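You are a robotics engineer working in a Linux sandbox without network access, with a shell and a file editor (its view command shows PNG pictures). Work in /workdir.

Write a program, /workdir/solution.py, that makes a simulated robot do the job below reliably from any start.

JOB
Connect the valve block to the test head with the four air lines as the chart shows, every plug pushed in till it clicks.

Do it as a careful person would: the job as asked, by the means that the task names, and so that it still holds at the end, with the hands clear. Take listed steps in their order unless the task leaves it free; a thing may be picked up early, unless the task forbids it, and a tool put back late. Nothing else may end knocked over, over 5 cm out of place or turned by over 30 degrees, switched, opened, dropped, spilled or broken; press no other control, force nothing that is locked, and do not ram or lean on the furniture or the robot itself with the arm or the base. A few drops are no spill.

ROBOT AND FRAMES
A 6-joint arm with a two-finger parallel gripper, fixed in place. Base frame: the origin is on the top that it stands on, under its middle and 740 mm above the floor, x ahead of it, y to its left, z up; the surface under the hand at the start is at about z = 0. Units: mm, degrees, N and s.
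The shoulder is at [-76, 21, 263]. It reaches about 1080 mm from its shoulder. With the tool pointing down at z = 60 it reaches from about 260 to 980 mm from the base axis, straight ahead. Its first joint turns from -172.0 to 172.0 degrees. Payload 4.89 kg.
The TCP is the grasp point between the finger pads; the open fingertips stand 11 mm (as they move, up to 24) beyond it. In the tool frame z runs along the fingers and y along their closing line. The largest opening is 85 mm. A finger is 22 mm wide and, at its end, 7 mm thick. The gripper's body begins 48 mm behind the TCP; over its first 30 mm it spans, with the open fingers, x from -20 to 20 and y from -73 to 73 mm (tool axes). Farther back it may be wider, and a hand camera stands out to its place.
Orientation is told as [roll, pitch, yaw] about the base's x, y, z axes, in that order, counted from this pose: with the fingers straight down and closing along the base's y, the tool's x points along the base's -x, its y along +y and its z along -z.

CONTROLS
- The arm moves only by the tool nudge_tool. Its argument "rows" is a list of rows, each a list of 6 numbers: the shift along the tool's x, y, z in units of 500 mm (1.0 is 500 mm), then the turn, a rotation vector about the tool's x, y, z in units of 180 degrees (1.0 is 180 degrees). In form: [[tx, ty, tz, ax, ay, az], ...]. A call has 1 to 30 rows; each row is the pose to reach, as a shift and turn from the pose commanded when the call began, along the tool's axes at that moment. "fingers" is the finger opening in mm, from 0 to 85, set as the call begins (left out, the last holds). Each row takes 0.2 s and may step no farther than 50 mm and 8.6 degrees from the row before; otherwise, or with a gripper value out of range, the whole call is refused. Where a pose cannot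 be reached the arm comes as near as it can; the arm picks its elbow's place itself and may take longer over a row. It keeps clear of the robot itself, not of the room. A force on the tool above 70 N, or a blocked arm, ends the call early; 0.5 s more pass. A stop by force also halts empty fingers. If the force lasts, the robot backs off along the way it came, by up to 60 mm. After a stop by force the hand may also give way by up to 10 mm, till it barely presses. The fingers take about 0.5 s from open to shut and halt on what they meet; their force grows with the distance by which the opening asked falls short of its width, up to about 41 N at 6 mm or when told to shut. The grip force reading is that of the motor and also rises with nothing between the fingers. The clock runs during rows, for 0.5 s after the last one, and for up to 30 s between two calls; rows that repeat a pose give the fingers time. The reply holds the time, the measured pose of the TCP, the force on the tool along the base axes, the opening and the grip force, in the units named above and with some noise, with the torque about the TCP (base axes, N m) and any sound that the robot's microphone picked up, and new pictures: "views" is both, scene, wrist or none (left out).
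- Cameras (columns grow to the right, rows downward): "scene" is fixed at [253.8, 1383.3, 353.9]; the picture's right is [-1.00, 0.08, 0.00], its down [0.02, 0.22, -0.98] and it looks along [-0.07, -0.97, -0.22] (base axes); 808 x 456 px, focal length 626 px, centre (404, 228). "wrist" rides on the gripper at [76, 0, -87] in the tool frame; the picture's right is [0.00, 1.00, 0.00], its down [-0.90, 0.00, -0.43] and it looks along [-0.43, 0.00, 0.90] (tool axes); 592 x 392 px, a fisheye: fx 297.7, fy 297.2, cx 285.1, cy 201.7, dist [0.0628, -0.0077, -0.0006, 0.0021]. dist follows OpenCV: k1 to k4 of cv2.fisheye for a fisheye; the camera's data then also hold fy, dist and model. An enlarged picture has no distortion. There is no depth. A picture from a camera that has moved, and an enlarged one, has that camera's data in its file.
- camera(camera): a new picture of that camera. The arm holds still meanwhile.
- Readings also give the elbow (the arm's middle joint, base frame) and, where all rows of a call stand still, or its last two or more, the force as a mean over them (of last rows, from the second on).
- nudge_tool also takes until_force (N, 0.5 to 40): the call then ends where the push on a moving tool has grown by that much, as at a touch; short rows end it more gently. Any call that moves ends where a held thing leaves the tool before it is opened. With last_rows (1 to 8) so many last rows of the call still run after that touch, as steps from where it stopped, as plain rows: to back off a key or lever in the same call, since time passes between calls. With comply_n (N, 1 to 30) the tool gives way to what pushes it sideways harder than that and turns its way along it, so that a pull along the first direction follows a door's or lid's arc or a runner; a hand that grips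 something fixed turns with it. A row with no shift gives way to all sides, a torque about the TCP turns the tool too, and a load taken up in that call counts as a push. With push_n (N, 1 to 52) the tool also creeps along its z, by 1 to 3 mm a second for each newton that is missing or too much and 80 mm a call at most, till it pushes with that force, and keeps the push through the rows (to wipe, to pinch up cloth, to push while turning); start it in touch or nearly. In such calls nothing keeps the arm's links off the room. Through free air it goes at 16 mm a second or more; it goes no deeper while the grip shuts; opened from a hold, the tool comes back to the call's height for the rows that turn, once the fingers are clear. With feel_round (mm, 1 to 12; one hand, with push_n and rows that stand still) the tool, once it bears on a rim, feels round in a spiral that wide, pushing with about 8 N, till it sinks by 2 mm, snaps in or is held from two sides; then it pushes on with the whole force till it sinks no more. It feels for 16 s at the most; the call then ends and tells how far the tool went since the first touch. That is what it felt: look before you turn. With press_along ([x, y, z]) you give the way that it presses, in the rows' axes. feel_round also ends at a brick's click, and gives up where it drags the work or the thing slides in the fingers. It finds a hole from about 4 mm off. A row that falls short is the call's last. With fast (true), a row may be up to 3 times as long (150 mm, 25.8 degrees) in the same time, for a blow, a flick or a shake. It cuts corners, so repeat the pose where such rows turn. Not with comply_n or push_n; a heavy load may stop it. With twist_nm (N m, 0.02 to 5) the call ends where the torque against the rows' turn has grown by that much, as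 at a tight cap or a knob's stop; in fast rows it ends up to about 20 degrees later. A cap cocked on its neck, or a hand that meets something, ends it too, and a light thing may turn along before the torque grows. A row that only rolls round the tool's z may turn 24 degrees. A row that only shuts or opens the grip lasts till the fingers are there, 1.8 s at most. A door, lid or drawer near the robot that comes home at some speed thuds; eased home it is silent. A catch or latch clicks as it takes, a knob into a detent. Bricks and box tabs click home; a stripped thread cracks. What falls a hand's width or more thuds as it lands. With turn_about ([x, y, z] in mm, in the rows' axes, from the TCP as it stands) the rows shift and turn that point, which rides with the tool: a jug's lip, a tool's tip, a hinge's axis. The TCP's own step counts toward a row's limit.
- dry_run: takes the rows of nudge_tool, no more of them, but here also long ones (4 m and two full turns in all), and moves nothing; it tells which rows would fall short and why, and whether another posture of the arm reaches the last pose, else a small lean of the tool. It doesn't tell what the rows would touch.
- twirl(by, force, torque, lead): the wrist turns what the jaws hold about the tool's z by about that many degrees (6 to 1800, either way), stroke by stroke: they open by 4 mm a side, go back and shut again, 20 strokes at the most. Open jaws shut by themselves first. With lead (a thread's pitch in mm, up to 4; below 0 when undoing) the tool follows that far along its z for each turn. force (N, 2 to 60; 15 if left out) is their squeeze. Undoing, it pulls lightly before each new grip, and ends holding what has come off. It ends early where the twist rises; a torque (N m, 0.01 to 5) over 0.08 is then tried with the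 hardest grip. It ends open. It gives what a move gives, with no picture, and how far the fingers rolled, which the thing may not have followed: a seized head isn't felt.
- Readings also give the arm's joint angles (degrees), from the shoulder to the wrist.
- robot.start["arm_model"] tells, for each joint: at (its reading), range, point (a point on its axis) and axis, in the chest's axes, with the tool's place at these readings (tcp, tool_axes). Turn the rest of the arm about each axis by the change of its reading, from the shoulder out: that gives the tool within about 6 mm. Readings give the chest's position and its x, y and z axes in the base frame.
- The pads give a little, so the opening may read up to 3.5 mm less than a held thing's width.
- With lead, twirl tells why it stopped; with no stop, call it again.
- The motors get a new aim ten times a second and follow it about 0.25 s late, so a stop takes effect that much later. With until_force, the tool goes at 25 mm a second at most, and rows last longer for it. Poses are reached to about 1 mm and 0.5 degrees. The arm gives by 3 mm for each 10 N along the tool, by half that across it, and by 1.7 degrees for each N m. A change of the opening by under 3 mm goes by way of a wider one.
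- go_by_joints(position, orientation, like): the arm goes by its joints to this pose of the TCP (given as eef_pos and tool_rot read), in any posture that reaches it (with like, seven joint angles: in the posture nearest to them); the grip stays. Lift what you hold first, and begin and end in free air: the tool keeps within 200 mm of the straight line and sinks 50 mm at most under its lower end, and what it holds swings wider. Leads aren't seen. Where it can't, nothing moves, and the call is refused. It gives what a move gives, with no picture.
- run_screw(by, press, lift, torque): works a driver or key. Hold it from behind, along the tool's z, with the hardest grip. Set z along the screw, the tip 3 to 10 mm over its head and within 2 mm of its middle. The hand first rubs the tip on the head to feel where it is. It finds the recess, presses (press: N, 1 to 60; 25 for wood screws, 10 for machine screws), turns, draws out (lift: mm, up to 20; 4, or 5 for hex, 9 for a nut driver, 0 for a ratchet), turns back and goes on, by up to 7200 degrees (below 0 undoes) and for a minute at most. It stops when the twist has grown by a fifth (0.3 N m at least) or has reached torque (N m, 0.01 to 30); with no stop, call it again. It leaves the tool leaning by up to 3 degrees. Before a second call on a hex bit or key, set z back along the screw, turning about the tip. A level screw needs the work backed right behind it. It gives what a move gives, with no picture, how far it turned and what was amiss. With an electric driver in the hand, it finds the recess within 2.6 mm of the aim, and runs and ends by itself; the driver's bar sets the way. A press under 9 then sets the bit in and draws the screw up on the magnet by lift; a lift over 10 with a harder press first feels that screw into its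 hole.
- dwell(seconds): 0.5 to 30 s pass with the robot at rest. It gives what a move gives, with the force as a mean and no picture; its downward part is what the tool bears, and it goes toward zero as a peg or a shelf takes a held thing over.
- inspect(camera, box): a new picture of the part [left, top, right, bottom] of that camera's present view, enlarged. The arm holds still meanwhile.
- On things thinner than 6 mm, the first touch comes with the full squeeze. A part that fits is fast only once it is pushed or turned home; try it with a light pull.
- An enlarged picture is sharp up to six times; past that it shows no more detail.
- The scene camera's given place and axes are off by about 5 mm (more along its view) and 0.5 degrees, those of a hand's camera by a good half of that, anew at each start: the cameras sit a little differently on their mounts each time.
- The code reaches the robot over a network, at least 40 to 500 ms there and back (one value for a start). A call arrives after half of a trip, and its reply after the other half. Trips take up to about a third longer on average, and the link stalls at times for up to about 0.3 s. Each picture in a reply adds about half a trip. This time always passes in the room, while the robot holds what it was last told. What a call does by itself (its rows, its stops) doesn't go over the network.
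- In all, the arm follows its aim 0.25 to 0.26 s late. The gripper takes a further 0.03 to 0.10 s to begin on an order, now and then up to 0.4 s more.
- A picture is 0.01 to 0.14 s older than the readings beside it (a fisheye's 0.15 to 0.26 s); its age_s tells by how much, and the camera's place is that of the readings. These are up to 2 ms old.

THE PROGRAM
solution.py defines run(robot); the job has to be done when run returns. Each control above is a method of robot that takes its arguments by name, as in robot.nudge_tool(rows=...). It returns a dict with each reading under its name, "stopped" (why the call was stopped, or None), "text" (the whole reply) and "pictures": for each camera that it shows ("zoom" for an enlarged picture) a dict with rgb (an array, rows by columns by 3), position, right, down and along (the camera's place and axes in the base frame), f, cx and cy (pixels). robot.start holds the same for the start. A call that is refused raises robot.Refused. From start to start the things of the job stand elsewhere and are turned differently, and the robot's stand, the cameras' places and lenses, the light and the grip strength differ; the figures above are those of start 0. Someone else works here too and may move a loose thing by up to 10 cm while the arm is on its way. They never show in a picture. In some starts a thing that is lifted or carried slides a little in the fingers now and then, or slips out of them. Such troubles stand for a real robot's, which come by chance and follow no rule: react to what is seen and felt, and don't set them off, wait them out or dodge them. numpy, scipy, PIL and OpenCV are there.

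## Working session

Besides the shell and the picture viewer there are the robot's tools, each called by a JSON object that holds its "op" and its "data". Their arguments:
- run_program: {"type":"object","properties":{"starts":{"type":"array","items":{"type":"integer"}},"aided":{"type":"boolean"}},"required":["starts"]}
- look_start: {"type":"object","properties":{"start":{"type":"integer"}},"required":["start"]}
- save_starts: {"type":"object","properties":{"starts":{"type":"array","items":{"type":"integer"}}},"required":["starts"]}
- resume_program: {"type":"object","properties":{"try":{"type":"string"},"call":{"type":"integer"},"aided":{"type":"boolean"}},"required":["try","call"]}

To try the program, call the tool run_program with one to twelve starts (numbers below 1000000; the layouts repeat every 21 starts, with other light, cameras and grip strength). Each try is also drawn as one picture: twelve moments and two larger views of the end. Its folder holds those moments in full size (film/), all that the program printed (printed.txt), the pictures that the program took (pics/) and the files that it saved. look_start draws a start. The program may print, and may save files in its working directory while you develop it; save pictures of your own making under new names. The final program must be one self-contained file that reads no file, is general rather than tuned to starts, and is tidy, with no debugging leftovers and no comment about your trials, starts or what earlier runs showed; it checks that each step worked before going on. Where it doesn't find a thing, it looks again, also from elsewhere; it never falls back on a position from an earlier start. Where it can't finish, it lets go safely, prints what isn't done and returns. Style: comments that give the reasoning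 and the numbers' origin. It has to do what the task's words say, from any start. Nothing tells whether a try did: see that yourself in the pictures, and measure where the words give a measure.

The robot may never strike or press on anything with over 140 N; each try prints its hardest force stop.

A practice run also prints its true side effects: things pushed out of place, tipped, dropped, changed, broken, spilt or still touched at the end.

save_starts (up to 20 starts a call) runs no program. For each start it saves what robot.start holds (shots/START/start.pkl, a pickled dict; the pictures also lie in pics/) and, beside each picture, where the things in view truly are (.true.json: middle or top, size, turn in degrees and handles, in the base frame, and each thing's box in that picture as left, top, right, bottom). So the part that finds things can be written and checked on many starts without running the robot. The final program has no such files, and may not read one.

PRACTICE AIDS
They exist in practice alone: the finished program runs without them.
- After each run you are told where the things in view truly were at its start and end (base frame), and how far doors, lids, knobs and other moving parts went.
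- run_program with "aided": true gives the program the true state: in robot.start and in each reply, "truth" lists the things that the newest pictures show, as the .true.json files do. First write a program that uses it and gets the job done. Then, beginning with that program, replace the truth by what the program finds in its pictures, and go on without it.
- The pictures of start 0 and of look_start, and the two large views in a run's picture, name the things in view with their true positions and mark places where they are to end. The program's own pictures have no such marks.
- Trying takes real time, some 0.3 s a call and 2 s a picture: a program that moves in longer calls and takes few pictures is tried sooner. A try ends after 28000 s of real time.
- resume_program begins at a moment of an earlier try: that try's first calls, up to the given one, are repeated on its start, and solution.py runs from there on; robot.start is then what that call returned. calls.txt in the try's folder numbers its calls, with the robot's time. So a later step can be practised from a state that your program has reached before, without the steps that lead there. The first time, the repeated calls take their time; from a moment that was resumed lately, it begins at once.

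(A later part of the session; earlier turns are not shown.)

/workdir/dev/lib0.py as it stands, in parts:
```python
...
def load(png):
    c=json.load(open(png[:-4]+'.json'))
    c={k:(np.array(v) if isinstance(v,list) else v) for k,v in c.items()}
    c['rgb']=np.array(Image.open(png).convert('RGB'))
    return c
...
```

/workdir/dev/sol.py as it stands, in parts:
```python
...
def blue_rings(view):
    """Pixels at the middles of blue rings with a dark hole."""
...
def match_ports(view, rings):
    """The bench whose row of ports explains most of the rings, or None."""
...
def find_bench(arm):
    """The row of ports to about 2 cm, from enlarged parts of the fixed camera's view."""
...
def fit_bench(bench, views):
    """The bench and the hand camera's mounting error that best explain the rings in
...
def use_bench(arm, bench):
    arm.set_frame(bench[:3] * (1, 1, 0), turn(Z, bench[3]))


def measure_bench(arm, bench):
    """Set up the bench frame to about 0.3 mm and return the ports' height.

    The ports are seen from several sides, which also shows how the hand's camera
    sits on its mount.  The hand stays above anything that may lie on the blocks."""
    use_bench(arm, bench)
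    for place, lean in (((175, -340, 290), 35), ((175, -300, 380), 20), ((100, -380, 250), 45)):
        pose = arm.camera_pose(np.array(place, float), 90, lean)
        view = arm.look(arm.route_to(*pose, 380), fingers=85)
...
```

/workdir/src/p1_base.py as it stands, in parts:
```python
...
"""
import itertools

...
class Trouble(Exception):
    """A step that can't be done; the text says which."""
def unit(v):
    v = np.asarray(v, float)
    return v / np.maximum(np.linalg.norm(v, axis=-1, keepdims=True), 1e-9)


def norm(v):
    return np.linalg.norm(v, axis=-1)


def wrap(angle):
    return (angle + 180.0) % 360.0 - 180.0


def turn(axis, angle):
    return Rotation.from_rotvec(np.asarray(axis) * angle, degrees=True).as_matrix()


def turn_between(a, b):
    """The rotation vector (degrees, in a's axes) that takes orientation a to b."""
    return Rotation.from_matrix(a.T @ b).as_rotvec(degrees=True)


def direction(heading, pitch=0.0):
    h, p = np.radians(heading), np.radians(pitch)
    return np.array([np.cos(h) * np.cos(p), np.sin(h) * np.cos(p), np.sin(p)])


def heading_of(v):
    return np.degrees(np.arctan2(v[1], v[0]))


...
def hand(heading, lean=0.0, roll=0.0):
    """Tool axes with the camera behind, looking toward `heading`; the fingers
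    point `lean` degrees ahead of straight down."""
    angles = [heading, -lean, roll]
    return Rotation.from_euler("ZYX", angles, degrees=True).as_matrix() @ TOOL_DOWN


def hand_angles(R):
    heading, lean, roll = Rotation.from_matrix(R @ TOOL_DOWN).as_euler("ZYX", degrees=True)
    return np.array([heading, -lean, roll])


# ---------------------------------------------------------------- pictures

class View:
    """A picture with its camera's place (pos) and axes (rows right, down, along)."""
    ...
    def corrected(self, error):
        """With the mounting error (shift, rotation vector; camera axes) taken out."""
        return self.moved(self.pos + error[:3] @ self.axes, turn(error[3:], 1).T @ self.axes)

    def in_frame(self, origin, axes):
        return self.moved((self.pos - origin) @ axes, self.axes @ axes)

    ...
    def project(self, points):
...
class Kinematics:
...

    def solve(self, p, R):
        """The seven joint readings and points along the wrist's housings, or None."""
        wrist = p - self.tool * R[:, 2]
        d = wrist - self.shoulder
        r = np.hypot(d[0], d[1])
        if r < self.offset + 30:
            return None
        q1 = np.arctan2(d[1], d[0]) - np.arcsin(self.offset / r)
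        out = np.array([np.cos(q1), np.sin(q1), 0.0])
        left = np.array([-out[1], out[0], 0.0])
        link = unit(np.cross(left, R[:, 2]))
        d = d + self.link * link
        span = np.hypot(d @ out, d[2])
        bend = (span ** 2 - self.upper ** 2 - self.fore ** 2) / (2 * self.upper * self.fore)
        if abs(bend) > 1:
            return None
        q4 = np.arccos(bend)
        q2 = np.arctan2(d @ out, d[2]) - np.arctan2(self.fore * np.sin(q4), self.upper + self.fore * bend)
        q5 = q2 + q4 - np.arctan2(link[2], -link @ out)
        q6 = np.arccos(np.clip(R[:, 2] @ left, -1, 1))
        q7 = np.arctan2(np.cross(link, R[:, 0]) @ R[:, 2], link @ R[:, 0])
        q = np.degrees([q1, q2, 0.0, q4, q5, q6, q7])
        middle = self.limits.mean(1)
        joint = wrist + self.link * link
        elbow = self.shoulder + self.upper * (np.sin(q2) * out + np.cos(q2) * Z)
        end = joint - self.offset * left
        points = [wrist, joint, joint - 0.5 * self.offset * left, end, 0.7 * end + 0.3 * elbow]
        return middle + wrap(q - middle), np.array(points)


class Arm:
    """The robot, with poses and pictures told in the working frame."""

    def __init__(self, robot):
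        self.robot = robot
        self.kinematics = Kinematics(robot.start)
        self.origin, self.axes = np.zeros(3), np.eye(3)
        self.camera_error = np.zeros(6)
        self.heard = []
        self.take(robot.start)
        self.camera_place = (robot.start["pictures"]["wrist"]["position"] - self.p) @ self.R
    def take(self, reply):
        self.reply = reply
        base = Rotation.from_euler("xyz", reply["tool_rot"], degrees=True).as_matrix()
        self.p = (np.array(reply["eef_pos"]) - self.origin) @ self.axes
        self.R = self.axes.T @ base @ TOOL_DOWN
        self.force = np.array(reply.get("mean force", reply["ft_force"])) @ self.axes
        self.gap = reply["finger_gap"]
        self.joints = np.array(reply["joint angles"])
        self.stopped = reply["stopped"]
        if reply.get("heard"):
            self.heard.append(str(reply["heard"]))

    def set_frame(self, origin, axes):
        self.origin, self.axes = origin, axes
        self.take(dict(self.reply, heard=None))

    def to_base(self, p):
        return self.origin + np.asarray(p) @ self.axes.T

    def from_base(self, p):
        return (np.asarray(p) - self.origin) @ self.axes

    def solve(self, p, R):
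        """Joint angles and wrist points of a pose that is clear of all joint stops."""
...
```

View /workdir/dev/a.png

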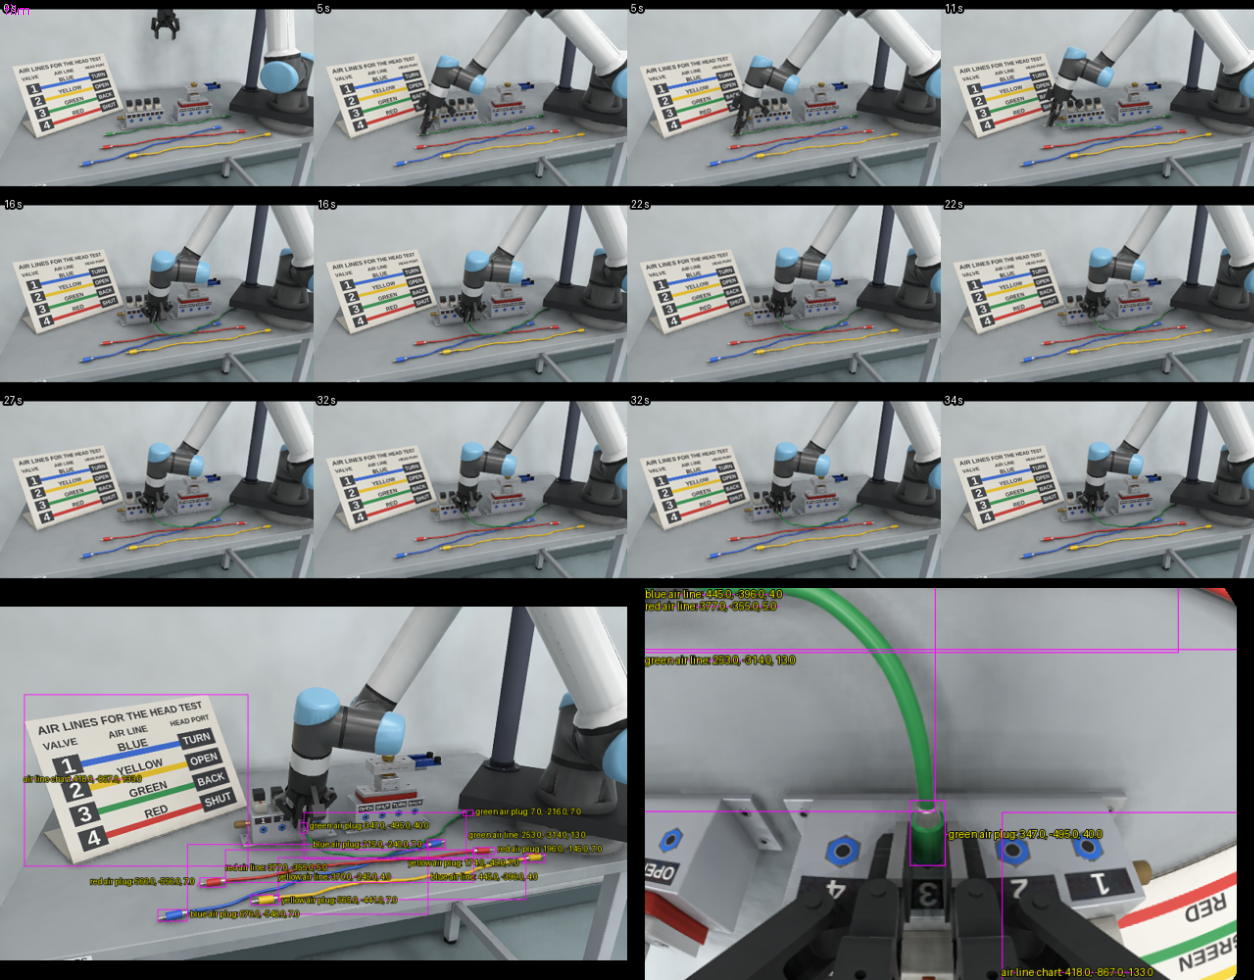

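```bash
cd /workdir; git init -q . 2>/dev/null; mv src/p2_bench.py src/p3_bench.py
python3 - <<'E'
s=open('src/p1_base.py').read()
a=s.index('    def solve(self, p, R):\n        """Joint angles and wrist points')
s=s[:a]+'''    def solve(self, p, R):
        """Joint angles and wrist points of a pose that is clear of all joint stops."""
        found = self.kinematics.solve(self.to_base(p), self.axes @ R)
        if found is None:
            return None
        q, points = found
        # Margins: the model is good to about a degree; a straight elbow or
        # wrist makes the tool's motion jerky.
        margin = np.array([5, 5, 0, 6, 4, 5, 4])
        low, high = self.kinematics.limits.T
        if np.any(q < low + margin) or np.any(q > high - margin) or q[3] < 18 or not 20 < abs(q[5]) < 160:
            return None
        return q, self.from_base(points)

    def joints_allow(self, poses):
        """Whether all poses are in reach without a joint running over its stop."""
        last = None
        for pose in poses:
            found = self.solve(*pose)
            if found is None or (last is not None and np.abs(found[0] - last).max() > 90):
                return False
            last = found[0]
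        return True

    def robot_allows(self, poses):
        """The robot's own check, which also knows where the arm would meet itself."""
        picks = np.unique(np.linspace(0, len(poses) - 1, 30).round().astype(int))
        reply = self.robot.dry_run(rows=self.rows([poses[k] for k in picks]))
        return not reply.get("would fall short") or "would fall short: row" not in reply["text"]

    def rows(self, poses):
        return np.array([[*((p - self.p) @ self.R / 500), *(turn_between(self.R, R) / 180)]
                         for p, R in poses]).tolist()

    def follow(self, poses, step=45.0, angle=8.0, hold=0, views="none", **options):
        """Go through the poses; False if the robot ended the motion early."""
        path = spaced([self.pose, *poses], step, angle)[1:]
        path += path[-1:] * hold
        while path:
            # A call starts from the pose reached, which may be a little off the path.
            path = spaced([self.pose, path[0]], 49.0, 8.5)[1:] + path[1:]
            part, path = path[:30], path[30:]
            self.take(self.robot.nudge_tool(rows=self.rows(part), views="none" if path else views, **options))
            if self.stopped:
                return False
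        return True

    def go(self, p=None, R=None, **options):
        return self.follow([(self.p if p is None else p, self.R if R is None else R)], **options)

    def go_exactly(self, p, R, within=0.4):
        """Poses are reached to about 1 mm only; small moves take out the rest."""
        for _ in range(4):
            if norm(self.p - p) < within and norm(turn_between(self.R, R)) < 0.6:
                break
            self.go(p, R, hold=1)

    def route(self, start, end, height, bulge=0.0, spin=None):
        """Poses from start to end by way of this height, round the robot's base.  The
        hand turns by `spin`, or else the way that keeps the last joint off its stop."""
        (p0, R0), (p1, R1) = start, end
        axis = self.from_base(self.kinematics.shoulder) * (1, 1, 0)
        a0 = hand_angles(R0)
        change = wrap(hand_angles(R1) - a0)
        ends = [self.kinematics.solve(self.to_base(p), self.axes @ R) for p, R in (start, end)]
        if spin is None and all(e is not None for e in ends):
            dq = ends[1][0] - ends[0][0]
            spin = dq[0] - dq[6]
        change[0] += 360 * np.round(((spin or 0) - change[0]) / 360)
        r0, r1 = norm((p0 - axis)[:2]), norm((p1 - axis)[:2])
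        b0, swing = heading_of(p0 - axis), wrap(heading_of(p1 - axis) - heading_of(p0 - axis))
        z0, z1 = max(p0[2], height), max(p1[2], height)
        n = int(max((norm(p1 - p0) + 2 * bulge) / 40, norm(change) / 7.5)) + 1
        across = [(axis + (r0 + (r1 - r0) * t + bulge * np.sin(np.pi * t)) * direction(b0 + swing * t)
                   + (z0 + (z1 - z0) * t) * Z, hand(*(a0 + change * t))) for t in np.linspace(0, 1, n + 1)]
        return spaced([start, *across, end], 45.0, 8.0)

    def camera_pose(self, place, heading, lean):
        """The tool pose that puts the hand's camera at this place."""
        R = hand(heading, lean)
        return np.asarray(place, float) - R @ self.camera_place, R

    def view(self, picture):
        """A picture of the hand's camera as a view in the working frame."""
        return View(picture).corrected(self.camera_error).in_frame(self.origin, self.axes)

    def look(self, poses=(), **options):
        """Go through the poses and take a picture.  The fisheye's pictures are up to
        0.26 s old and the arm settles late, hence two rows at rest."""
        if not self.follow(list(poses) or [self.pose], hold=2, views="wrist", **options):
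            self.go(hold=2, views="wrist")
        self.picture = self.reply["pictures"]["wrist"]
        return self.view(self.picture)

    def zoom(self, camera, picture, pixels, margin, least):
        """An enlarged picture of the part of `picture` that holds these pixels."""
        size = np.array(picture["rgb"].shape[1::-1])
        low, high = pixels.min(0) - margin, pixels.max(0) + margin
        half = np.minimum(np.maximum(high - low, least), size) / 2
        middle = np.clip((low + high) / 2, half, size - half)
        box = [int(round(v)) for v in (*(middle - half), *(middle + half))]
        return self.robot.inspect(camera=camera, box=box)["pictures"]["zoom"]
'''
s=s.replace('''        self.stopped = reply["stopped"]
''','''        self.stopped = reply["stopped"] or next((key for key in reply if "out of reach" in key), None)
''').replace('''    def set_frame(self''','''    @property
    def pose(self):
        return self.p, self.R

    def set_frame(self''')
s=s.replace('''# ---------------------------------------------------------------- pictures
''','''def spaced(poses, step, angle):
    """The same path with no step longer than `step` mm or `angle` degrees."""
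    path = [poses[0]]
    for k, (p1, R1) in enumerate(poses[1:], 2):
        p0, R0 = path[-1]
        w = turn_between(R0, R1)
        n = int(np.ceil(max(norm(p1 - p0) / step, norm(w) / angle) - 1e-3))
        n = max(n, int(k == len(poses) and len(path) == 1))
        path += [(p0 + (p1 - p0) * i / n, R0 @ turn(w, i / n)) for i in range(1, n + 1)]
    return path


# ---------------------------------------------------------------- pictures
''')
open('src/p1_base.py','w').write(s)
E
cat > src/p2_room.py <<'E'


# ---------------------------------------------------------------- keeping clear

# The fixed hardware as boxes (x, y and z from .. to), measured from pictures.
BLOCKS = np.array([
    [-42, 162, -2, 60, 0, 6], [188, 392, -2, 60, 0, 6],            # foot plates
    [-22, 142, 0, 55, 0, 76], [-60, -22, 18, 38, 32, 50],          # valve block, silencer
    [-15, 135, 13, 58, 76, 99], [-15, 135, 31, 58, 99, 116],       # valves with their buttons, coils
    [208, 375, 0, 58, 0, 76], [224, 358, 7, 53, 76, 94],           # head block, plates
    [266, 316, 8, 52, 94, 138], [247, 348, 4, 56, 136, 161],       # swivel, arm
    [346, 422, 10, 52, 132, 164], [279, 305, 17, 44, 161, 177]], float)  # jaws, knob
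# The robot's own stand, in its base frame: plate, foot, first joint, post.
STAND = np.array([[-140, 145, -210, 110, 65, 100], [-100, 110, -150, 80, 0, 65],
                  [-20, 140, -80, 80, 100, 330], [-135, -65, -190, -120, 0, 1500]], float)
TABLE_FRONT = -258.0
WRIST_RADIUS = 52.0


def box_distance(points, boxes):
    """Each point's distance from the nearest box; below 0 inside one."""
    out = np.maximum(boxes[:, ::2] - points[..., None, :], points[..., None, :] - boxes[:, 1::2])
    return (norm(np.maximum(out, 0)) + np.minimum(out.max(-1), 0)).min(-1)


def hand_boxes(gap):
    """The hand in its own axes, at this opening; the first four are the fingers."""
    g = gap / 2
    tip = np.interp(gap, [0, 14, 30, 60, 85], [24, 24, 23.2, 19, 12])
    return np.array([
        [-11, 11, g, g + 7, tip - 7, tip], [-11, 11, -g - 7, -g, tip - 7, tip],
        [-11, 11, g, g + 14.5, -22, tip - 7], [-11, 11, -g - 14.5, -g, -22, tip - 7],
        [-15, 15, -g - 36, g + 36, -48, -22], [-20, 20, -73, 73, -78, -48],    # linkage
        [-32, 32, -45, 45, -100, -78], [-38, 38, -38, 38, -200, -100],         # body
        [-56, -30, -18, 18, -129, -84], [30, 100, -13, 13, -123, -85]], float)  # socket, camera


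@functools.lru_cache(None)
def hand_points(gap):
    """Points along the edges of the hand's boxes."""
    points = []
    for box in hand_boxes(gap):
        ticks = [np.linspace(a, b, int((b - a) / 18) + 2) for a, b in box.reshape(3, 2)]
        grid = np.stack(np.meshgrid(*ticks), -1).reshape(-1, 3)
        points.append(grid[((grid == box[::2]) | (grid == box[1::2])).sum(1) >= 2])
    return np.concatenate(points)


class Room:
    """What the arm has to keep clear of, and ways round it."""

    def __init__(self, arm):
        self.arm = arm
        self.chart = None  # (origin, axes, box), once it is found
        self.lines = np.zeros((0, 3))  # points along the lines, as last seen

    def distance(self, points):
        """From the fixed things, the table apart."""
        d = np.minimum(box_distance(points, BLOCKS), box_distance(self.arm.to_base(points), STAND))
        if self.chart is not None:
            origin, axes, box = self.chart
            d = np.minimum(d, box_distance((points - origin) @ axes, box))
        return d

    def clearance(self, p, R, gap):
        """The least distance of hand and wrist from the fixed things; -inf out of reach."""
        found = self.arm.solve(p, R)
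        if found is None:
            return -np.inf
        wrist = np.minimum(self.distance(found[1]), found[1][:, 2]) - WRIST_RADIUS
        return min(self.distance(p + hand_points(round(gap)) @ R.T).min(), wrist.min())

    def passable(self, path, gap, over_lines=True):
        """Whether the hand keeps 15 mm from everything along the path, or near its
        ends at least as far as it is there."""
        if not self.arm.joints_allow(path[1:]):
            return False
        path = spaced(path, 20.0, 8.0)

        def room_at(p, R):
            d = self.clearance(p, R, gap)
            if over_lines and len(self.lines):
                d = min(d, box_distance((self.lines - p) @ R, hand_boxes(gap)).min() - 4)
            return d

        ends = [(p, room_at(p, R) - 1) for p, R in (path[0], path[-1])]
        for p, R in path[1:]:
            needed = min([15.0] + [d + 0.1 * max(norm(p - end) - 30, 0) for end, d in ends if d > -np.inf])
            if room_at(p, R) < needed:
                return False
        return True

    def ways(self, start, end, gap, heights=(0, 120, 180, 240, 320), **options):
        over_lines = options.pop("over_lines", True)
        for bulge, height in itertools.product((0, 90, 180), heights):
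            path = self.arm.route(start, end, height, bulge, **options)
            if self.passable(path, gap, over_lines):
                yield path[1:]

    def way_to(self, pose, gap):
        """A clear path of the empty hand from where it is to this pose, or None."""
        if self.clearance(*pose, gap) < 3:
            return None
        for path in itertools.islice(self.ways(self.arm.pose, pose, max(gap, self.arm.gap)), 6):
            if self.arm.robot_allows(path):
                return path
        return None

    def look_from(self, places, target, headings, gap=85):
        """Take a picture of `target` from the first of these camera places that the
        hand can get to; None if there is none."""
        for place, heading in itertools.product(places, headings):
            way = np.asarray(target, float) - place
            # The fingers cover the picture from 10 degrees beyond its middle, which is
            # itself 25 degrees beyond their direction: aim the fingers 20 degrees short.
            lean = np.degrees(np.arctan2(way @ direction(heading), -way[2])) - 20
            pose = self.arm.camera_pose(place, heading, lean)
            path = self.way_to(pose, gap) if self.clearance(*pose, gap) > 20 else None
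            if path is not None:
                return self.arm.look(path, fingers=gap)
        return None

    def around(self, place, reach=160):
        """This camera place, and then others near it for when it is out of reach."""
        out = unit((place - self.arm.from_base(self.arm.kinematics.shoulder)) * (1, 1, 0))
        shifts = [a * out + b * Z for a in (0, 0.3, -0.3, 0.6, -0.6, 1, -1) for b in (0, -0.3, -0.6)]
        return [place + reach * s for s in sorted(shifts, key=norm)]
E
sed -i 's/^import itertools/import functools\nimport itertools/' src/p1_base.py
python3 - <<'E'
import pickle
d=pickle.load(open('/workdir/runs/009_start3/dry.pkl','rb'))
print(set(t[:60] for p,t in d['out'] if 'fall short: row' not in t))
E
```

```text
{'every row is in reach'}
```

```bash
cd /workdir; python3 - <<'E'
s=open('src/p1_base.py').read()
s=s.replace('''return not reply.get("would fall short") or "would fall short: row" not in reply["text"]''','''return "would fall short" not in reply["text"]''')
open('src/p1_base.py','w').write(s)
s=open('src/p2_room.py').read()
s=s.replace('''        self.lines = np.zeros((0, 3))  # points along the lines, as last seen
''','''        self.lines = np.zeros((0, 3))  # points along the lines, as last seen
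        self.margin = 50.0  # until the blocks are measured from near by
''').replace('''keeps 15 mm from everything along the path, or near its
        ends at least as far as it is there.''','''keeps its margin from everything along the path, or near
        the path's ends at least as far as it is there.''').replace("min([15.0] +","min([self.margin] +").replace("self.clearance(*pose, gap) > 20","self.clearance(*pose, gap) > self.margin")
open('src/p2_room.py','w').write(s)
s=open('src/p3_bench.py').read()
a=s.index('def measure_bench')
s=s[:a]+'''def measure_bench(arm, room, bench):
    """Set up the bench frame to about 0.3 mm and return the ports' height.

    The ports are seen from several sides, which also shows how the hand's camera
    sits on its mount."""
    use_bench(arm, bench)
    middle = np.array([175, 0, PORT_Z])
    for place in ((175, -340, 290), (175, -300, 380), (100, -380, 250)):
        view = room.look_from(room.around(np.array(place)), middle, (90, 70, 110))
        if view is None:
            continue
        ends = view.project([(-70, -30, 0), (420, -30, 0), (-70, 30, 80), (420, 30, 80)])
        close = View(arm.zoom("wrist", arm.picture, ends, 0, 100))
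        bench = match_ports(close, blue_rings(close))
        if bench is not None:
            break
    else:
        raise Trouble("the hand's camera doesn't find the ports")
    use_bench(arm, bench)
    room.margin = 25.0
    views = [View(arm.picture)]
    for place, heading in (((330, -230, 210), 125), ((190, -130, 270), 90), ((175, -280, 190), 90),
                           ((20, -230, 210), 60), ((60, -200, 220), 90), ((290, -200, 220), 90)):
        if room.look_from(room.around(np.array(place), 80), middle, (heading,)) is None:
            continue
        views.append(View(arm.picture))
        if len(views) >= 5:
            bench, error, misses = fit_bench(bench, views)
            if (misses < 0.6).sum() >= 20:
                use_bench(arm, bench)
                arm.camera_error, room.margin = error, 15.0
                return bench[2]
    raise Trouble("the pictures of the ports don't agree")
'''
open('src/p3_bench.py','w').write(s)
E
cat > dev/x_collect.py <<'E'


def run(robot):
    import pickle, time
    arm = Arm(robot)
    room = Room(arm)
    z = measure_bench(arm, room, find_bench(arm))
    print("bench", arm.origin.round(1), heading_of(arm.axes[:, 0]).round(2), z.round(2), arm.camera_error.round(2), arm.reply["t"])
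    room.chart = (np.array([-397., 31, 0]), turn(Z, 25.4), np.array([[-20, 460, -20, 200, 0, 280.]]))
    out = dict(origin=arm.origin, axes=arm.axes, z=z, err=arm.camera_error, start={k: v for k, v in robot.start.items() if k != "pictures"}, views=[], labels=[], truth=[])
    for x in (290, 60):
        v = room.look_from(room.around(np.array([x, -210., 180]), 80), (x, 0, 60), (90, 75, 105))
        if v is not None:
            px = v.project([(x - 85, 0, 30), (x + 85, 0, 80)])
            out["labels"].append((v.__dict__, arm.view(arm.zoom("wrist", arm.picture, px, 0, 50)).__dict__))
    v = room.look_from(room.around(np.array([-40, -200., 330])), (-220, 160, 130), (115, 100, 130))
    out["chart"] = v and v.__dict__
    if v is not None:
        px = v.project([(-397, 31, 0), (-3, 218, 0), (-440, 120, 265), (-46, 308, 265)])
        out["chartzoom"] = arm.view(arm.zoom("wrist", arm.picture, px, 0, 50)).__dict__
    out["truth"] += arm.reply.get("truth", [])
    for place, target, headings in (((-40, -250, 380), (-40, -100, 0), (90, 270)), ((150, -20, 400), (150, -60, 0), (90, 270)),
                                    ((340, -250, 380), (340, -100, 0), (90, 270))):
        t0 = time.process_time()
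        v = room.look_from(room.around(np.array(place, float)), target, headings)
        print(place, v and (v.pos.round(), hand_angles(arm.R).round()), arm.stopped, arm.reply["t"], round(time.process_time() - t0, 2))
        if v is not None:
            out["views"].append(v.__dict__)
            out["truth"] += arm.reply.get("truth", [])
    pickle.dump(out, open("survey.pkl", "wb"))
E
cat src/p*.py dev/x_collect.py > solution.py; python3 -c "import solution"
```

```text
(no output)
```

{"op": "run_program", "data": {"starts": [0,1,7,17], "aided": true}}

```text
start 0: the program ran to its end; ended at 43 s after 32 calls; force stops 0; side effects: none; picture: runs/011_start0/film.png
truly, at the start (base frame, mm): blue air line middle [126.0, 400.0, 5.0]; blue air plug middle [255.0, 645.0, 7.0], turned -26.0 degrees; blue air plug middle [-25.0, 169.0, 7.0], turned 141.0 degrees; yellow air line middle [90.0, 532.0, 4.0]; yellow air plug middle [292.0, 720.0, 7.0], turned -39.0 degrees; yellow air plug middle [-113.0, 344.0, 7.0], turned 131.0 degrees; green air line middle [178.0, 479.0, 9.0]; green air plug middle [337.0, 705.0, 8.0], turned -33.0 degrees; green air plug middle [-9.0, 277.0, 7.0], turned 134.0 degrees; red air line middle [186.0, 495.0, 5.0]; red air plug middle [432.0, 621.0, 7.0], turned 114.0 degrees; red air plug middle [-47.0, 347.0, 7.0], turned -53.0 degrees
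truly, at the end (base frame, mm): blue air line middle [126.0, 400.0, 5.0]; blue air plug middle [255.0, 645.0, 7.0], turned -26.0 degrees; blue air plug middle [-25.0, 169.0, 7.0], turned 141.0 degrees; yellow air line middle [90.0, 532.0, 4.0]; yellow air plug middle [292.0, 720.0, 7.0], turned -39.0 degrees; yellow air plug middle [-113.0, 344.0, 7.0], turned 131.0 degrees; green air line middle [178.0, 479.0, 9.0]; green air plug middle [337.0, 705.0, 8.0], turned -33.0 degrees; green air plug middle [-9.0, 277.0, 7.0], turned 134.0 degrees; red air line middle [186.0, 495.0, 5.0]; red air plug middle [432.0, 621.0, 7.0], turned 114.0 degrees; red air plug middle [-47.0, 347.0, 7.0], turned -53.0 degrees
bench [275.6 466.3   0. ] -134.93 41.26 [-2.15 -0.17 -5.12 -0.6   0.4   0.06] 16.6
(-40, -250, 380) (array([ -37., -254.,  384.]), array([90.,  2.,  0.])) None 32.2 0.09
(150, -20, 400) (array([151., -19., 406.]), array([ 90., -26.,   0.])) None 35.6 0.1
(340, -250, 380) (array([ 343., -252.,  386.]), array([90.,  1.,  0.])) None 42.3 0.55

start 1: the program ran to its end; ended at 31 s after 33 calls; force stops 0; side effects: none; picture: runs/011_start1/film.png
truly, at the start (base frame, mm): blue air line middle [349.0, 241.0, 5.0]; blue air plug middle [624.0, 216.0, 7.0], turned 83.0 degrees; blue air plug middle [73.0, 251.0, 7.0], turned -93.0 degrees; yellow air line middle [473.0, 289.0, 4.0]; yellow air plug middle [749.0, 308.0, 7.0], turned -38.0 degrees; yellow air plug middle [196.0, 288.0, 7.0], turned -84.0 degrees; green air line middle [501.0, 209.0, 4.0]; green air plug middle [777.0, 228.0, 7.0], turned 91.0 degrees; green air plug middle [225.0, 192.0, 7.0], turned 90.0 degrees; red air line middle [322.0, 250.0, 4.0]; red air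 plug middle [597.0, 242.0, 7.0], turned -89.0 degrees; red air plug middle [50.0, 210.0, 7.0], turned -75.0 degrees
truly, at the end (base frame, mm): blue air line middle [349.0, 241.0, 5.0]; blue air plug middle [624.0, 216.0, 7.0], turned 83.0 degrees; blue air plug middle [73.0, 251.0, 7.0], turned -93.0 degrees; yellow air line middle [473.0, 289.0, 4.0]; yellow air plug middle [749.0, 308.0, 7.0], turned -38.0 degrees; yellow air plug middle [196.0, 288.0, 7.0], turned -84.0 degrees; green air line middle [501.0, 209.0, 4.0]; green air plug middle [777.0, 228.0, 7.0], turned 91.0 degrees; green air plug middle [225.0, 192.0, 7.0], turned 90.0 degrees; red air line middle [322.0, 250.0, 4.0]; red air plug middle [597.0, 242.0, 7.0], turned -89.0 degrees; red air plug middle [50.0, 210.0, 7.0], turned -75.0 degrees
bench [574.  135.7   0. ] -179.87 40.98 [ 2.47  3.11  0.07 -0.06  0.03 -0.03] 12.9
(-40, -250, 380) (array([ -41., -246.,  381.]), array([90.,  2.,  0.])) None 23.8 0.07
(150, -20, 400) (array([147., -16., 399.]), array([ 90., -26.,   0.])) None 26.3 0.13
(340, -250, 380) (array([ 338., -245.,  382.]), array([90.,  2.,  0.])) None 31.4 0.59

start 7: the program ran to its end; ended at 37 s after 27 calls; force stops 0; side effects: none; picture: runs/011_start7/film.png
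truly, at the start (base frame, mm): blue air line middle [685.0, 280.0, 5.0]; blue air plug middle [961.0, 262.0, 7.0], turned -93.0 degrees; blue air plug middle [410.0, 291.0, 7.0], turned 91.0 degrees; yellow air line middle [551.0, 400.0, 4.0]; yellow air plug middle [827.0, 416.0, 7.0], turned -79.0 degrees; yellow air plug middle [275.0, 384.0, 7.0], turned 91.0 degrees; green air line middle [657.0, 276.0, 4.0]; green air plug middle [929.0, 330.0, 7.0], turned -77.0 degrees; green air plug middle [384.0, 231.0, 7.0], turned 89.0 degrees; red air line middle [656.0, 351.0, 4.0]; red air plug middle [931.0, 378.0, 7.0], turned 93.0 degrees; red air plug middle [381.0, 324.0, 7.0], turned -84.0 degrees
truly, at the end (base frame, mm): blue air line middle [685.0, 280.0, 5.0]; blue air plug middle [961.0, 262.0, 7.0], turned -93.0 degrees; blue air plug middle [410.0, 291.0, 7.0], turned 91.0 degrees; yellow air line middle [551.0, 400.0, 4.0]; yellow air plug middle [827.0, 416.0, 7.0], turned -79.0 degrees; yellow air plug middle [275.0, 384.0, 7.0], turned 91.0 degrees; green air line middle [657.0, 276.0, 4.0]; green air plug middle [929.0, 330.0, 7.0], turned -77.0 degrees; green air plug middle [384.0, 231.0, 7.0], turned 89.0 degrees; red air line middle [656.0, 351.0, 4.0]; red air plug middle [931.0, 378.0, 7.0], turned 93.0 degrees; red air plug middle [381.0, 324.0, 7.0], turned -84.0 degrees
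bench [725.7 184.2   0. ] 179.98 40.92 [ 0.61  0.91  2.82  0.07 -0.62 -0.19] 16.1
(-40, -250, 380) (array([ -42., -247.,  378.]), array([90.,  1.,  0.])) None 30.1 0.07
(150, -20, 400) (array([148., -19., 397.]), array([ 90., -25.,   0.])) None 33.2 0.14
(340, -250, 380) (array([ 339., -246.,  379.]), array([90.,  1.,  0.])) None 36.3 0.14

start 17: the program ran to its end; ended at 41 s after 27 calls; force stops 0; side effects: none; picture: runs/011_start17/film.png
truly, at the start (base frame, mm): blue air line middle [520.0, 344.0, 4.0]; blue air plug middle [795.0, 338.0, 7.0], turned 93.0 degrees; blue air plug middle [246.0, 337.0, 7.0], turned 96.0 degrees; yellow air line middle [676.0, 357.0, 27.0]; yellow air plug middle [925.0, 444.0, 7.0], turned -86.0 degrees; yellow air plug middle [496.0, 176.0, 74.0], turned -162.0 degrees; green air line middle [515.0, 282.0, 4.0]; green air plug middle [791.0, 271.0, 7.0], turned 80.0 degrees; green air plug middle [239.0, 293.0, 7.0], turned 84.0 degrees; red air line middle [468.0, 307.0, 35.0]; red air plug middle [370.0, 243.0, 13.0], turned 130.0 degrees; red air plug middle [300.0, 403.0, 8.0], turned -110.0 degrees
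truly, at the end (base frame, mm): blue air line middle [520.0, 344.0, 4.0]; blue air plug middle [795.0, 338.0, 7.0], turned 93.0 degrees; blue air plug middle [246.0, 337.0, 7.0], turned 96.0 degrees; yellow air line middle [676.0, 357.0, 27.0]; yellow air plug middle [925.0, 444.0, 7.0], turned -86.0 degrees; yellow air plug middle [496.0, 176.0, 74.0], turned -162.0 degrees; green air line middle [515.0, 282.0, 4.0]; green air plug middle [791.0, 271.0, 7.0], turned 80.0 degrees; green air plug middle [239.0, 293.0, 7.0], turned 84.0 degrees; red air line middle [468.0, 307.0, 35.0]; red air plug middle [370.0, 243.0, 13.0], turned 130.0 degrees; red air plug middle [300.0, 403.0, 8.0], turned -110.0 degrees
bench [674.7 235.7   0. ] -179.8 40.88 [ 0.7  -1.42  3.02  0.33  0.1  -0.31] 18.1
(-40, -250, 380) (array([ -40., -249.,  378.]), array([90.,  1.,  0.])) None 33.8 0.08
(150, -20, 400) (array([149., -20., 398.]), array([ 90., -26.,   0.])) None 37.2 0.09
(340, -250, 380) (array([ 341., -249.,  377.]), array([90.,  2., -0.])) None 40.6 0.11
```

{"op": "run_program", "data": {"starts": [2,3,4,5,6,8,9,10,11], "aided": true}}

```text
start 2: the program ran to its end; ended at 40 s after 27 calls; force stops 0; side effects: none; picture: runs/012_start2/film.png
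truly, at the start (base frame, mm): blue air line middle [399.0, 326.0, 5.0]; blue air plug middle [662.0, 244.0, 7.0], turned -110.0 degrees; blue air plug middle [129.0, 369.0, 7.0], turned 88.0 degrees; yellow air line middle [512.0, 342.0, 4.0]; yellow air plug middle [784.0, 372.0, 7.0], turned -78.0 degrees; yellow air plug middle [241.0, 379.0, 8.0], turned 130.0 degrees; green air line middle [303.0, 256.0, 4.0]; green air plug middle [580.0, 243.0, 7.0], turned 84.0 degrees; green air plug middle [27.0, 267.0, 7.0], turned 86.0 degrees; red air line middle [491.0, 420.0, 4.0]; red air plug middle [767.0, 438.0, 7.0], turned 91.0 degrees; red air plug middle [214.0, 412.0, 7.0], turned -91.0 degrees
truly, at the end (base frame, mm): blue air line middle [399.0, 326.0, 5.0]; blue air plug middle [662.0, 244.0, 7.0], turned -110.0 degrees; blue air plug middle [129.0, 369.0, 7.0], turned 88.0 degrees; yellow air line middle [512.0, 342.0, 4.0]; yellow air plug middle [784.0, 372.0, 7.0], turned -78.0 degrees; yellow air plug middle [241.0, 379.0, 8.0], turned 130.0 degrees; green air line middle [303.0, 256.0, 4.0]; green air plug middle [580.0, 243.0, 7.0], turned 84.0 degrees; green air plug middle [27.0, 267.0, 7.0], turned 86.0 degrees; red air line middle [491.0, 420.0, 4.0]; red air plug middle [767.0, 438.0, 7.0], turned 91.0 degrees; red air plug middle [214.0, 412.0, 7.0], turned -91.0 degrees
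bench [575.2 233.6   0. ] 179.94 41.53 [-0.3   2.9   5.16  0.11 -0.23  0.07] 17.3
(-40, -250, 380) (array([ -42., -244.,  376.]), array([90.,  2.,  0.])) None 32.8 0.08
(150, -20, 400) (array([151., -18., 394.]), array([ 90., -26.,   0.])) None 36.0 0.1
(340, -250, 380) (array([ 339., -245.,  377.]), array([90.,  1.,  0.])) None 39.3 0.09

start 3: the program ran to its end; ended at 36 s after 27 calls; force stops 0; side effects: none; picture: runs/012_start3/film.png
truly, at the start (base frame, mm): blue air line middle [444.0, -397.0, 4.0]; blue air plug middle [676.0, -548.0, 7.0], turned -128.0 degrees; blue air plug middle [215.0, -242.0, 7.0], turned -117.0 degrees; yellow air line middle [370.0, -245.0, 4.0]; yellow air plug middle [565.0, -441.0, 7.0], turned -127.0 degrees; yellow air plug middle [174.0, -49.0, 7.0], turned 43.0 degrees; green air line middle [283.0, -422.0, 4.0]; green air plug middle [488.0, -608.0, 7.0], turned 39.0 degrees; green air plug middle [80.0, -235.0, 7.0], turned 44.0 degrees; red air line middle [376.0, -356.0, 5.0]; red air plug middle [566.0, -556.0, 7.0], turned 44.0 degrees; red air plug middle [196.0, -145.0, 7.0], turned -142.0 degrees
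truly, at the end (base frame, mm): blue air line middle [444.0, -397.0, 4.0]; blue air plug middle [676.0, -548.0, 7.0], turned -128.0 degrees; blue air plug middle [215.0, -242.0, 7.0], turned -117.0 degrees; yellow air line middle [370.0, -245.0, 4.0]; yellow air plug middle [565.0, -441.0, 7.0], turned -127.0 degrees; yellow air plug middle [174.0, -49.0, 7.0], turned 43.0 degrees; green air line middle [283.0, -422.0, 4.0]; green air plug middle [488.0, -608.0, 7.0], turned 39.0 degrees; green air plug middle [80.0, -235.0, 7.0], turned 44.0 degrees; red air line middle [376.0, -356.0, 5.0]; red air plug middle [566.0, -556.0, 7.0], turned 44.0 degrees; red air plug middle [196.0, -145.0, 7.0], turned -142.0 degrees
bench [ 395.3 -559.2    0. ] 134.89 40.73 [ 1.33 -1.39  4.59 -0.25  0.07  0.15] 16.4
(-40, -250, 380) (array([ -41., -249.,  375.]), array([90.,  2.,  0.])) None 29.7 0.09
(150, -20, 400) (array([148., -19., 394.]), array([ 90., -26.,   0.])) None 32.6 0.1
(340, -250, 380) (array([ 340., -248.,  376.]), array([90.,  2., -0.])) None 35.5 0.1

start 4: the program ran to its end; ended at 37 s after 27 calls; force stops 0; side effects: none; picture: runs/012_start4/film.png
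truly, at the start (base frame, mm): blue air line middle [610.0, 316.0, 6.0]; blue air plug middle [880.0, 376.0, 7.0], turned -80.0 degrees; blue air plug middle [337.0, 272.0, 8.0], turned -157.0 degrees; yellow air line middle [415.0, 360.0, 4.0]; yellow air plug middle [689.0, 369.0, 7.0], turned 77.0 degrees; yellow air plug middle [139.0, 368.0, 7.0], turned 86.0 degrees; green air line middle [488.0, 220.0, 4.0]; green air plug middle [763.0, 198.0, 7.0], turned 76.0 degrees; green air plug middle [212.0, 243.0, 7.0], turned 82.0 degrees; red air line middle [569.0, 364.0, 5.0]; red air plug middle [838.0, 304.0, 7.0], turned 73.0 degrees; red air plug middle [295.0, 399.0, 7.0], turned -97.0 degrees
truly, at the end (base frame, mm): blue air line middle [610.0, 316.0, 6.0]; blue air plug middle [880.0, 376.0, 7.0], turned -80.0 degrees; blue air plug middle [337.0, 272.0, 8.0], turned -157.0 degrees; yellow air line middle [415.0, 360.0, 4.0]; yellow air plug middle [689.0, 369.0, 7.0], turned 77.0 degrees; yellow air plug middle [139.0, 368.0, 7.0], turned 86.0 degrees; green air line middle [488.0, 220.0, 4.0]; green air plug middle [763.0, 198.0, 7.0], turned 76.0 degrees; green air plug middle [212.0, 243.0, 7.0], turned 82.0 degrees; red air line middle [569.0, 364.0, 5.0]; red air plug middle [838.0, 304.0, 7.0], turned 73.0 degrees; red air plug middle [295.0, 399.0, 7.0], turned -97.0 degrees
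bench [675.8 185.    0. ] -179.91 41.0 [-1.12 -1.1   5.6   0.22  0.36 -0.06] 16.4
(-40, -250, 380) (array([ -39., -250.,  374.]), array([90.,  1.,  0.])) None 30.4 0.09
(150, -20, 400) (array([151., -21., 396.]), array([ 90., -25.,   0.])) None 33.5 0.1
(340, -250, 380) (array([ 339., -245.,  376.]), array([90.,  1., -0.])) None 36.6 0.1

start 5: the program ran to its end; ended at 42 s after 27 calls; force stops 0; side effects: none; picture: runs/012_start5/film.png
truly, at the start (base frame, mm): blue air line middle [414.0, 246.0, 4.0]; blue air plug middle [690.0, 266.0, 7.0], turned 91.0 degrees; blue air plug middle [138.0, 226.0, 7.0], turned 93.0 degrees; yellow air line middle [427.0, 338.0, 4.0]; yellow air plug middle [685.0, 411.0, 7.0], turned 118.0 degrees; yellow air plug middle [152.0, 324.0, 7.0], turned 89.0 degrees; green air line middle [574.0, 301.0, 4.0]; green air plug middle [851.0, 289.0, 7.0], turned 83.0 degrees; green air plug middle [298.0, 318.0, 7.0], turned -95.0 degrees; red air line middle [495.0, 340.0, 5.0]; red air plug middle [770.0, 324.0, 7.0], turned -93.0 degrees; red air plug middle [219.0, 356.0, 7.0], turned 89.0 degrees
truly, at the end (base frame, mm): blue air line middle [414.0, 246.0, 4.0]; blue air plug middle [690.0, 266.0, 7.0], turned 91.0 degrees; blue air plug middle [138.0, 226.0, 7.0], turned 93.0 degrees; yellow air line middle [427.0, 338.0, 4.0]; yellow air plug middle [685.0, 411.0, 7.0], turned 118.0 degrees; yellow air plug middle [152.0, 324.0, 7.0], turned 89.0 degrees; green air line middle [574.0, 301.0, 4.0]; green air plug middle [851.0, 289.0, 7.0], turned 83.0 degrees; green air plug middle [298.0, 318.0, 7.0], turned -95.0 degrees; red air line middle [495.0, 340.0, 5.0]; red air plug middle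 [770.0, 324.0, 7.0], turned -93.0 degrees; red air plug middle [219.0, 356.0, 7.0], turned 89.0 degrees
bench [673.6 184.5   0. ] 179.65 40.16 [-0.86 -0.54  0.97 -0.1  -0.03  0.38] 18.6
(-40, -250, 380) (array([ -40., -251.,  380.]), array([90.,  1.,  0.])) None 34.5 0.07
(150, -20, 400) (array([154., -23., 398.]), array([ 90., -26.,   0.])) None 38.0 0.12
(340, -250, 380) (array([ 341., -249.,  380.]), array([90.,  2., -0.])) None 41.5 0.1

start 6: the program ran to its end; ended at 33 s after 27 calls; force stops 0; side effects: none; picture: runs/012_start6/film.png
truly, at the start (base frame, mm): blue air line middle [352.0, -384.0, 36.0]; blue air plug middle [198.0, -572.0, 96.0], turned -66.0 degrees; blue air plug middle [401.0, -125.0, 7.0], turned 174.0 degrees; yellow air line middle [495.0, -506.0, 4.0]; yellow air plug middle [510.0, -782.0, 7.0], turned -169.0 degrees; yellow air plug middle [480.0, -229.0, 7.0], turned 1.0 degrees; green air line middle [320.0, -394.0, 4.0]; green air plug middle [349.0, -669.0, 7.0], turned -3.0 degrees; green air plug middle [290.0, -119.0, 7.0], turned 2.0 degrees; red air line middle [376.0, -513.0, 4.0]; red air plug middle [424.0, -785.0, 7.0], turned 4.0 degrees; red air plug middle [328.0, -240.0, 7.0], turned -168.0 degrees
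truly, at the end (base frame, mm): blue air line middle [352.0, -384.0, 36.0]; blue air plug middle [198.0, -572.0, 96.0], turned -66.0 degrees; blue air plug middle [401.0, -125.0, 7.0], turned 174.0 degrees; yellow air line middle [495.0, -506.0, 4.0]; yellow air plug middle [510.0, -782.0, 7.0], turned -169.0 degrees; yellow air plug middle [480.0, -229.0, 7.0], turned 1.0 degrees; green air line middle [320.0, -394.0, 4.0]; green air plug middle [349.0, -669.0, 7.0], turned -3.0 degrees; green air plug middle [290.0, -119.0, 7.0], turned 2.0 degrees; red air line middle [376.0, -513.0, 4.0]; red air plug middle [424.0, -785.0, 7.0], turned 4.0 degrees; red air plug middle [328.0, -240.0, 7.0], turned -168.0 degrees
bench [ 284.3 -575.4    0. ] 90.09 41.14 [ 2.81  1.65  1.77 -0.09  0.23 -0.04] 16.6
(-40, -250, 380) (array([ -47., -245.,  381.]), array([90.,  2., -0.])) None 27.9 0.08
(150, -20, 400) (array([147., -17., 395.]), array([ 90., -26.,   0.])) None 30.5 0.11
(340, -250, 380) (array([ 340., -249.,  383.]), array([90.,  1.,  0.])) None 33.1 0.09

start 8: the program ran to its end; ended at 37 s after 27 calls; force stops 0; side effects: none; picture: runs/012_start8/film.png
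truly, at the start (base frame, mm): blue air line middle [515.0, 290.0, 4.0]; blue air plug middle [790.0, 290.0, 7.0], turned 87.0 degrees; blue air plug middle [250.0, 237.0, 7.0], turned 108.0 degrees; yellow air line middle [417.0, 233.0, 8.0]; yellow air plug middle [691.0, 196.0, 7.0], turned 90.0 degrees; yellow air plug middle [151.0, 308.0, 7.0], turned -112.0 degrees; green air line middle [623.0, 249.0, 4.0]; green air plug middle [898.0, 259.0, 7.0], turned 89.0 degrees; green air plug middle [351.0, 210.0, 7.0], turned 101.0 degrees; red air line middle [679.0, 337.0, 4.0]; red air plug middle [955.0, 350.0, 7.0], turned 89.0 degrees; red air plug middle [403.0, 325.0, 7.0], turned -86.0 degrees
truly, at the end (base frame, mm): blue air line middle [515.0, 290.0, 4.0]; blue air plug middle [790.0, 290.0, 7.0], turned 87.0 degrees; blue air plug middle [250.0, 237.0, 7.0], turned 108.0 degrees; yellow air line middle [417.0, 233.0, 8.0]; yellow air plug middle [691.0, 196.0, 7.0], turned 90.0 degrees; yellow air plug middle [151.0, 308.0, 7.0], turned -112.0 degrees; green air line middle [623.0, 249.0, 4.0]; green air plug middle [898.0, 259.0, 7.0], turned 89.0 degrees; green air plug middle [351.0, 210.0, 7.0], turned 101.0 degrees; red air line middle [679.0, 337.0, 4.0]; red air plug middle [955.0, 350.0, 7.0], turned 89.0 degrees; red air plug middle [403.0, 325.0, 7.0], turned -86.0 degrees
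bench [725.  183.9   0. ] 179.82 41.63 [ 2.15  2.7  -3.28  0.2   0.08  0.18] 16.2
(-40, -250, 380) (array([ -43., -249.,  384.]), array([90.,  2.,  0.])) None 30.3 0.09
(150, -20, 400) (array([146., -19., 404.]), array([ 89., -26.,  -0.])) None 33.4 0.14
(340, -250, 380) (array([ 338., -247.,  385.]), array([90.,  1.,  0.])) None 36.6 0.1

start 9: the program ran to its end; ended at 35 s after 27 calls; force stops 0; side effects: none; picture: runs/012_start9/film.png
truly, at the start (base frame, mm): blue air line middle [411.0, 219.0, 10.0]; blue air plug middle [683.0, 191.0, 7.0], turned 75.0 degrees; blue air plug middle [138.0, 197.0, 8.0], turned -110.0 degrees; yellow air line middle [520.0, 389.0, 4.0]; yellow air plug middle [797.0, 382.0, 7.0], turned -84.0 degrees; yellow air plug middle [244.0, 397.0, 7.0], turned 87.0 degrees; green air line middle [364.0, 221.0, 8.0]; green air plug middle [638.0, 228.0, 8.0], turned -170.0 degrees; green air plug middle [94.0, 179.0, 7.0], turned 97.0 degrees; red air line middle [488.0, 242.0, 4.0]; red air plug middle [764.0, 261.0, 7.0], turned 92.0 degrees; red air plug middle [212.0, 225.0, 7.0], turned -68.0 degrees
truly, at the end (base frame, mm): blue air line middle [411.0, 219.0, 10.0]; blue air plug middle [683.0, 191.0, 7.0], turned 75.0 degrees; blue air plug middle [138.0, 197.0, 8.0], turned -110.0 degrees; yellow air line middle [520.0, 389.0, 4.0]; yellow air plug middle [797.0, 382.0, 7.0], turned -84.0 degrees; yellow air plug middle [244.0, 397.0, 7.0], turned 87.0 degrees; green air line middle [364.0, 221.0, 8.0]; green air plug middle [638.0, 228.0, 8.0], turned -170.0 degrees; green air plug middle [94.0, 179.0, 7.0], turned 97.0 degrees; red air line middle [488.0, 242.0, 4.0]; red air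 plug middle [764.0, 261.0, 7.0], turned 92.0 degrees; red air plug middle [212.0, 225.0, 7.0], turned -68.0 degrees
bench [574.7 183.6   0. ] 179.82 40.64 [ 2.59  1.31 -3.83 -0.08  0.05  0.09] 15.3
(-40, -250, 380) (array([ -44., -250.,  384.]), array([90.,  2.,  0.])) None 28.6 0.06
(150, -20, 400) (array([144., -19., 403.]), array([ 90., -26.,   0.])) None 31.4 0.07
(340, -250, 380) (array([ 339., -249.,  384.]), array([90.,  1., -0.])) None 34.3 0.07

start 10: the program ran to its end; ended at 35 s after 27 calls; force stops 0; side effects: none; picture: runs/012_start10/film.png
truly, at the start (base frame, mm): blue air line middle [390.0, -511.0, 4.0]; blue air plug middle [387.0, -787.0, 7.0], turned -4.0 degrees; blue air plug middle [393.0, -234.0, 7.0], turned -2.0 degrees; yellow air line middle [463.0, -412.0, 4.0]; yellow air plug middle [485.0, -687.0, 7.0], turned 3.0 degrees; yellow air plug middle [418.0, -141.0, 7.0], turned 13.0 degrees; green air line middle [357.0, -492.0, 4.0]; green air plug middle [352.0, -769.0, 7.0], turned -10.0 degrees; green air plug middle [363.0, -216.0, 7.0], turned -5.0 degrees; red air line middle [459.0, -465.0, 5.0]; red air plug middle [422.0, -734.0, 7.0], turned 179.0 degrees; red air plug middle [565.0, -214.0, -8.0], turned 39.0 degrees
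truly, at the end (base frame, mm): blue air line middle [390.0, -511.0, 4.0]; blue air plug middle [387.0, -787.0, 7.0], turned -4.0 degrees; blue air plug middle [393.0, -234.0, 7.0], turned -2.0 degrees; yellow air line middle [463.0, -412.0, 4.0]; yellow air plug middle [485.0, -687.0, 7.0], turned 3.0 degrees; yellow air plug middle [418.0, -141.0, 7.0], turned 13.0 degrees; green air line middle [357.0, -492.0, 4.0]; green air plug middle [352.0, -769.0, 7.0], turned -10.0 degrees; green air plug middle [363.0, -216.0, 7.0], turned -5.0 degrees; red air line middle [459.0, -465.0, 5.0]; red air plug middle [422.0, -734.0, 7.0], turned 179.0 degrees; red air plug middle [565.0, -214.0, -8.0], turned 39.0 degrees
bench [ 284.1 -674.2    0. ] 89.89 40.9 [ 1.98 -2.4   1.28 -0.07  0.13  0.52] 16.9
(-40, -250, 380) (array([ -42., -250.,  379.]), array([90.,  1.,  0.])) None 29.2 0.08
(150, -20, 400) (array([148., -22., 397.]), array([ 90., -25.,   0.])) None 32.0 0.12
(340, -250, 380) (array([ 336., -250.,  380.]), array([90.,  1., -0.])) None 34.7 0.11

start 11: the program ran to its end; ended at 30 s after 27 calls; force stops 0; side effects: none; picture: runs/012_start11/film.png
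truly, at the start (base frame, mm): blue air line middle [472.0, 315.0, 4.0]; blue air plug middle [748.0, 307.0, 7.0], turned 85.0 degrees; blue air plug middle [195.0, 322.0, 7.0], turned 87.0 degrees; yellow air line middle [345.0, 449.0, 4.0]; yellow air plug middle [622.0, 448.0, 7.0], turned -82.0 degrees; yellow air plug middle [69.0, 449.0, 7.0], turned 88.0 degrees; green air line middle [449.0, 263.0, 4.0]; green air plug middle [724.0, 239.0, 7.0], turned 77.0 degrees; green air plug middle [173.0, 287.0, 7.0], turned 82.0 degrees; red air line middle [454.0, 421.0, 4.0]; red air plug middle [730.0, 426.0, 7.0], turned 88.0 degrees; red air plug middle [177.0, 417.0, 7.0], turned -88.0 degrees; air line chart middle [790.0, -5.0, 133.0], turned -147.0 degrees
truly, at the end (base frame, mm): blue air line middle [472.0, 315.0, 4.0]; blue air plug middle [748.0, 307.0, 7.0], turned 85.0 degrees; blue air plug middle [195.0, 322.0, 7.0], turned 87.0 degrees; yellow air line middle [345.0, 449.0, 4.0]; yellow air plug middle [622.0, 448.0, 7.0], turned -82.0 degrees; yellow air plug middle [69.0, 449.0, 7.0], turned 88.0 degrees; green air line middle [449.0, 263.0, 4.0]; green air plug middle [724.0, 239.0, 7.0], turned 77.0 degrees; green air plug middle [173.0, 287.0, 7.0], turned 82.0 degrees; red air line middle [454.0, 421.0, 4.0]; red air plug middle [730.0, 426.0, 7.0], turned 88.0 degrees; red air plug middle [177.0, 417.0, 7.0], turned -88.0 degrees
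bench [575.7 234.8   0. ] -179.96 41.37 [ 1.53 -0.81 -2.84 -0.16  0.03  0.1 ] 13.3
(-40, -250, 380) (array([ -42., -253.,  381.]), array([90.,  2.,  0.])) None 24.6 0.09
(150, -20, 400) (array([148., -20., 403.]), array([ 90., -26.,   0.])) None 27.2 0.09
(340, -250, 380) (array([ 338., -250.,  383.]), array([90.,  1., -0.])) None 29.8 0.1
```

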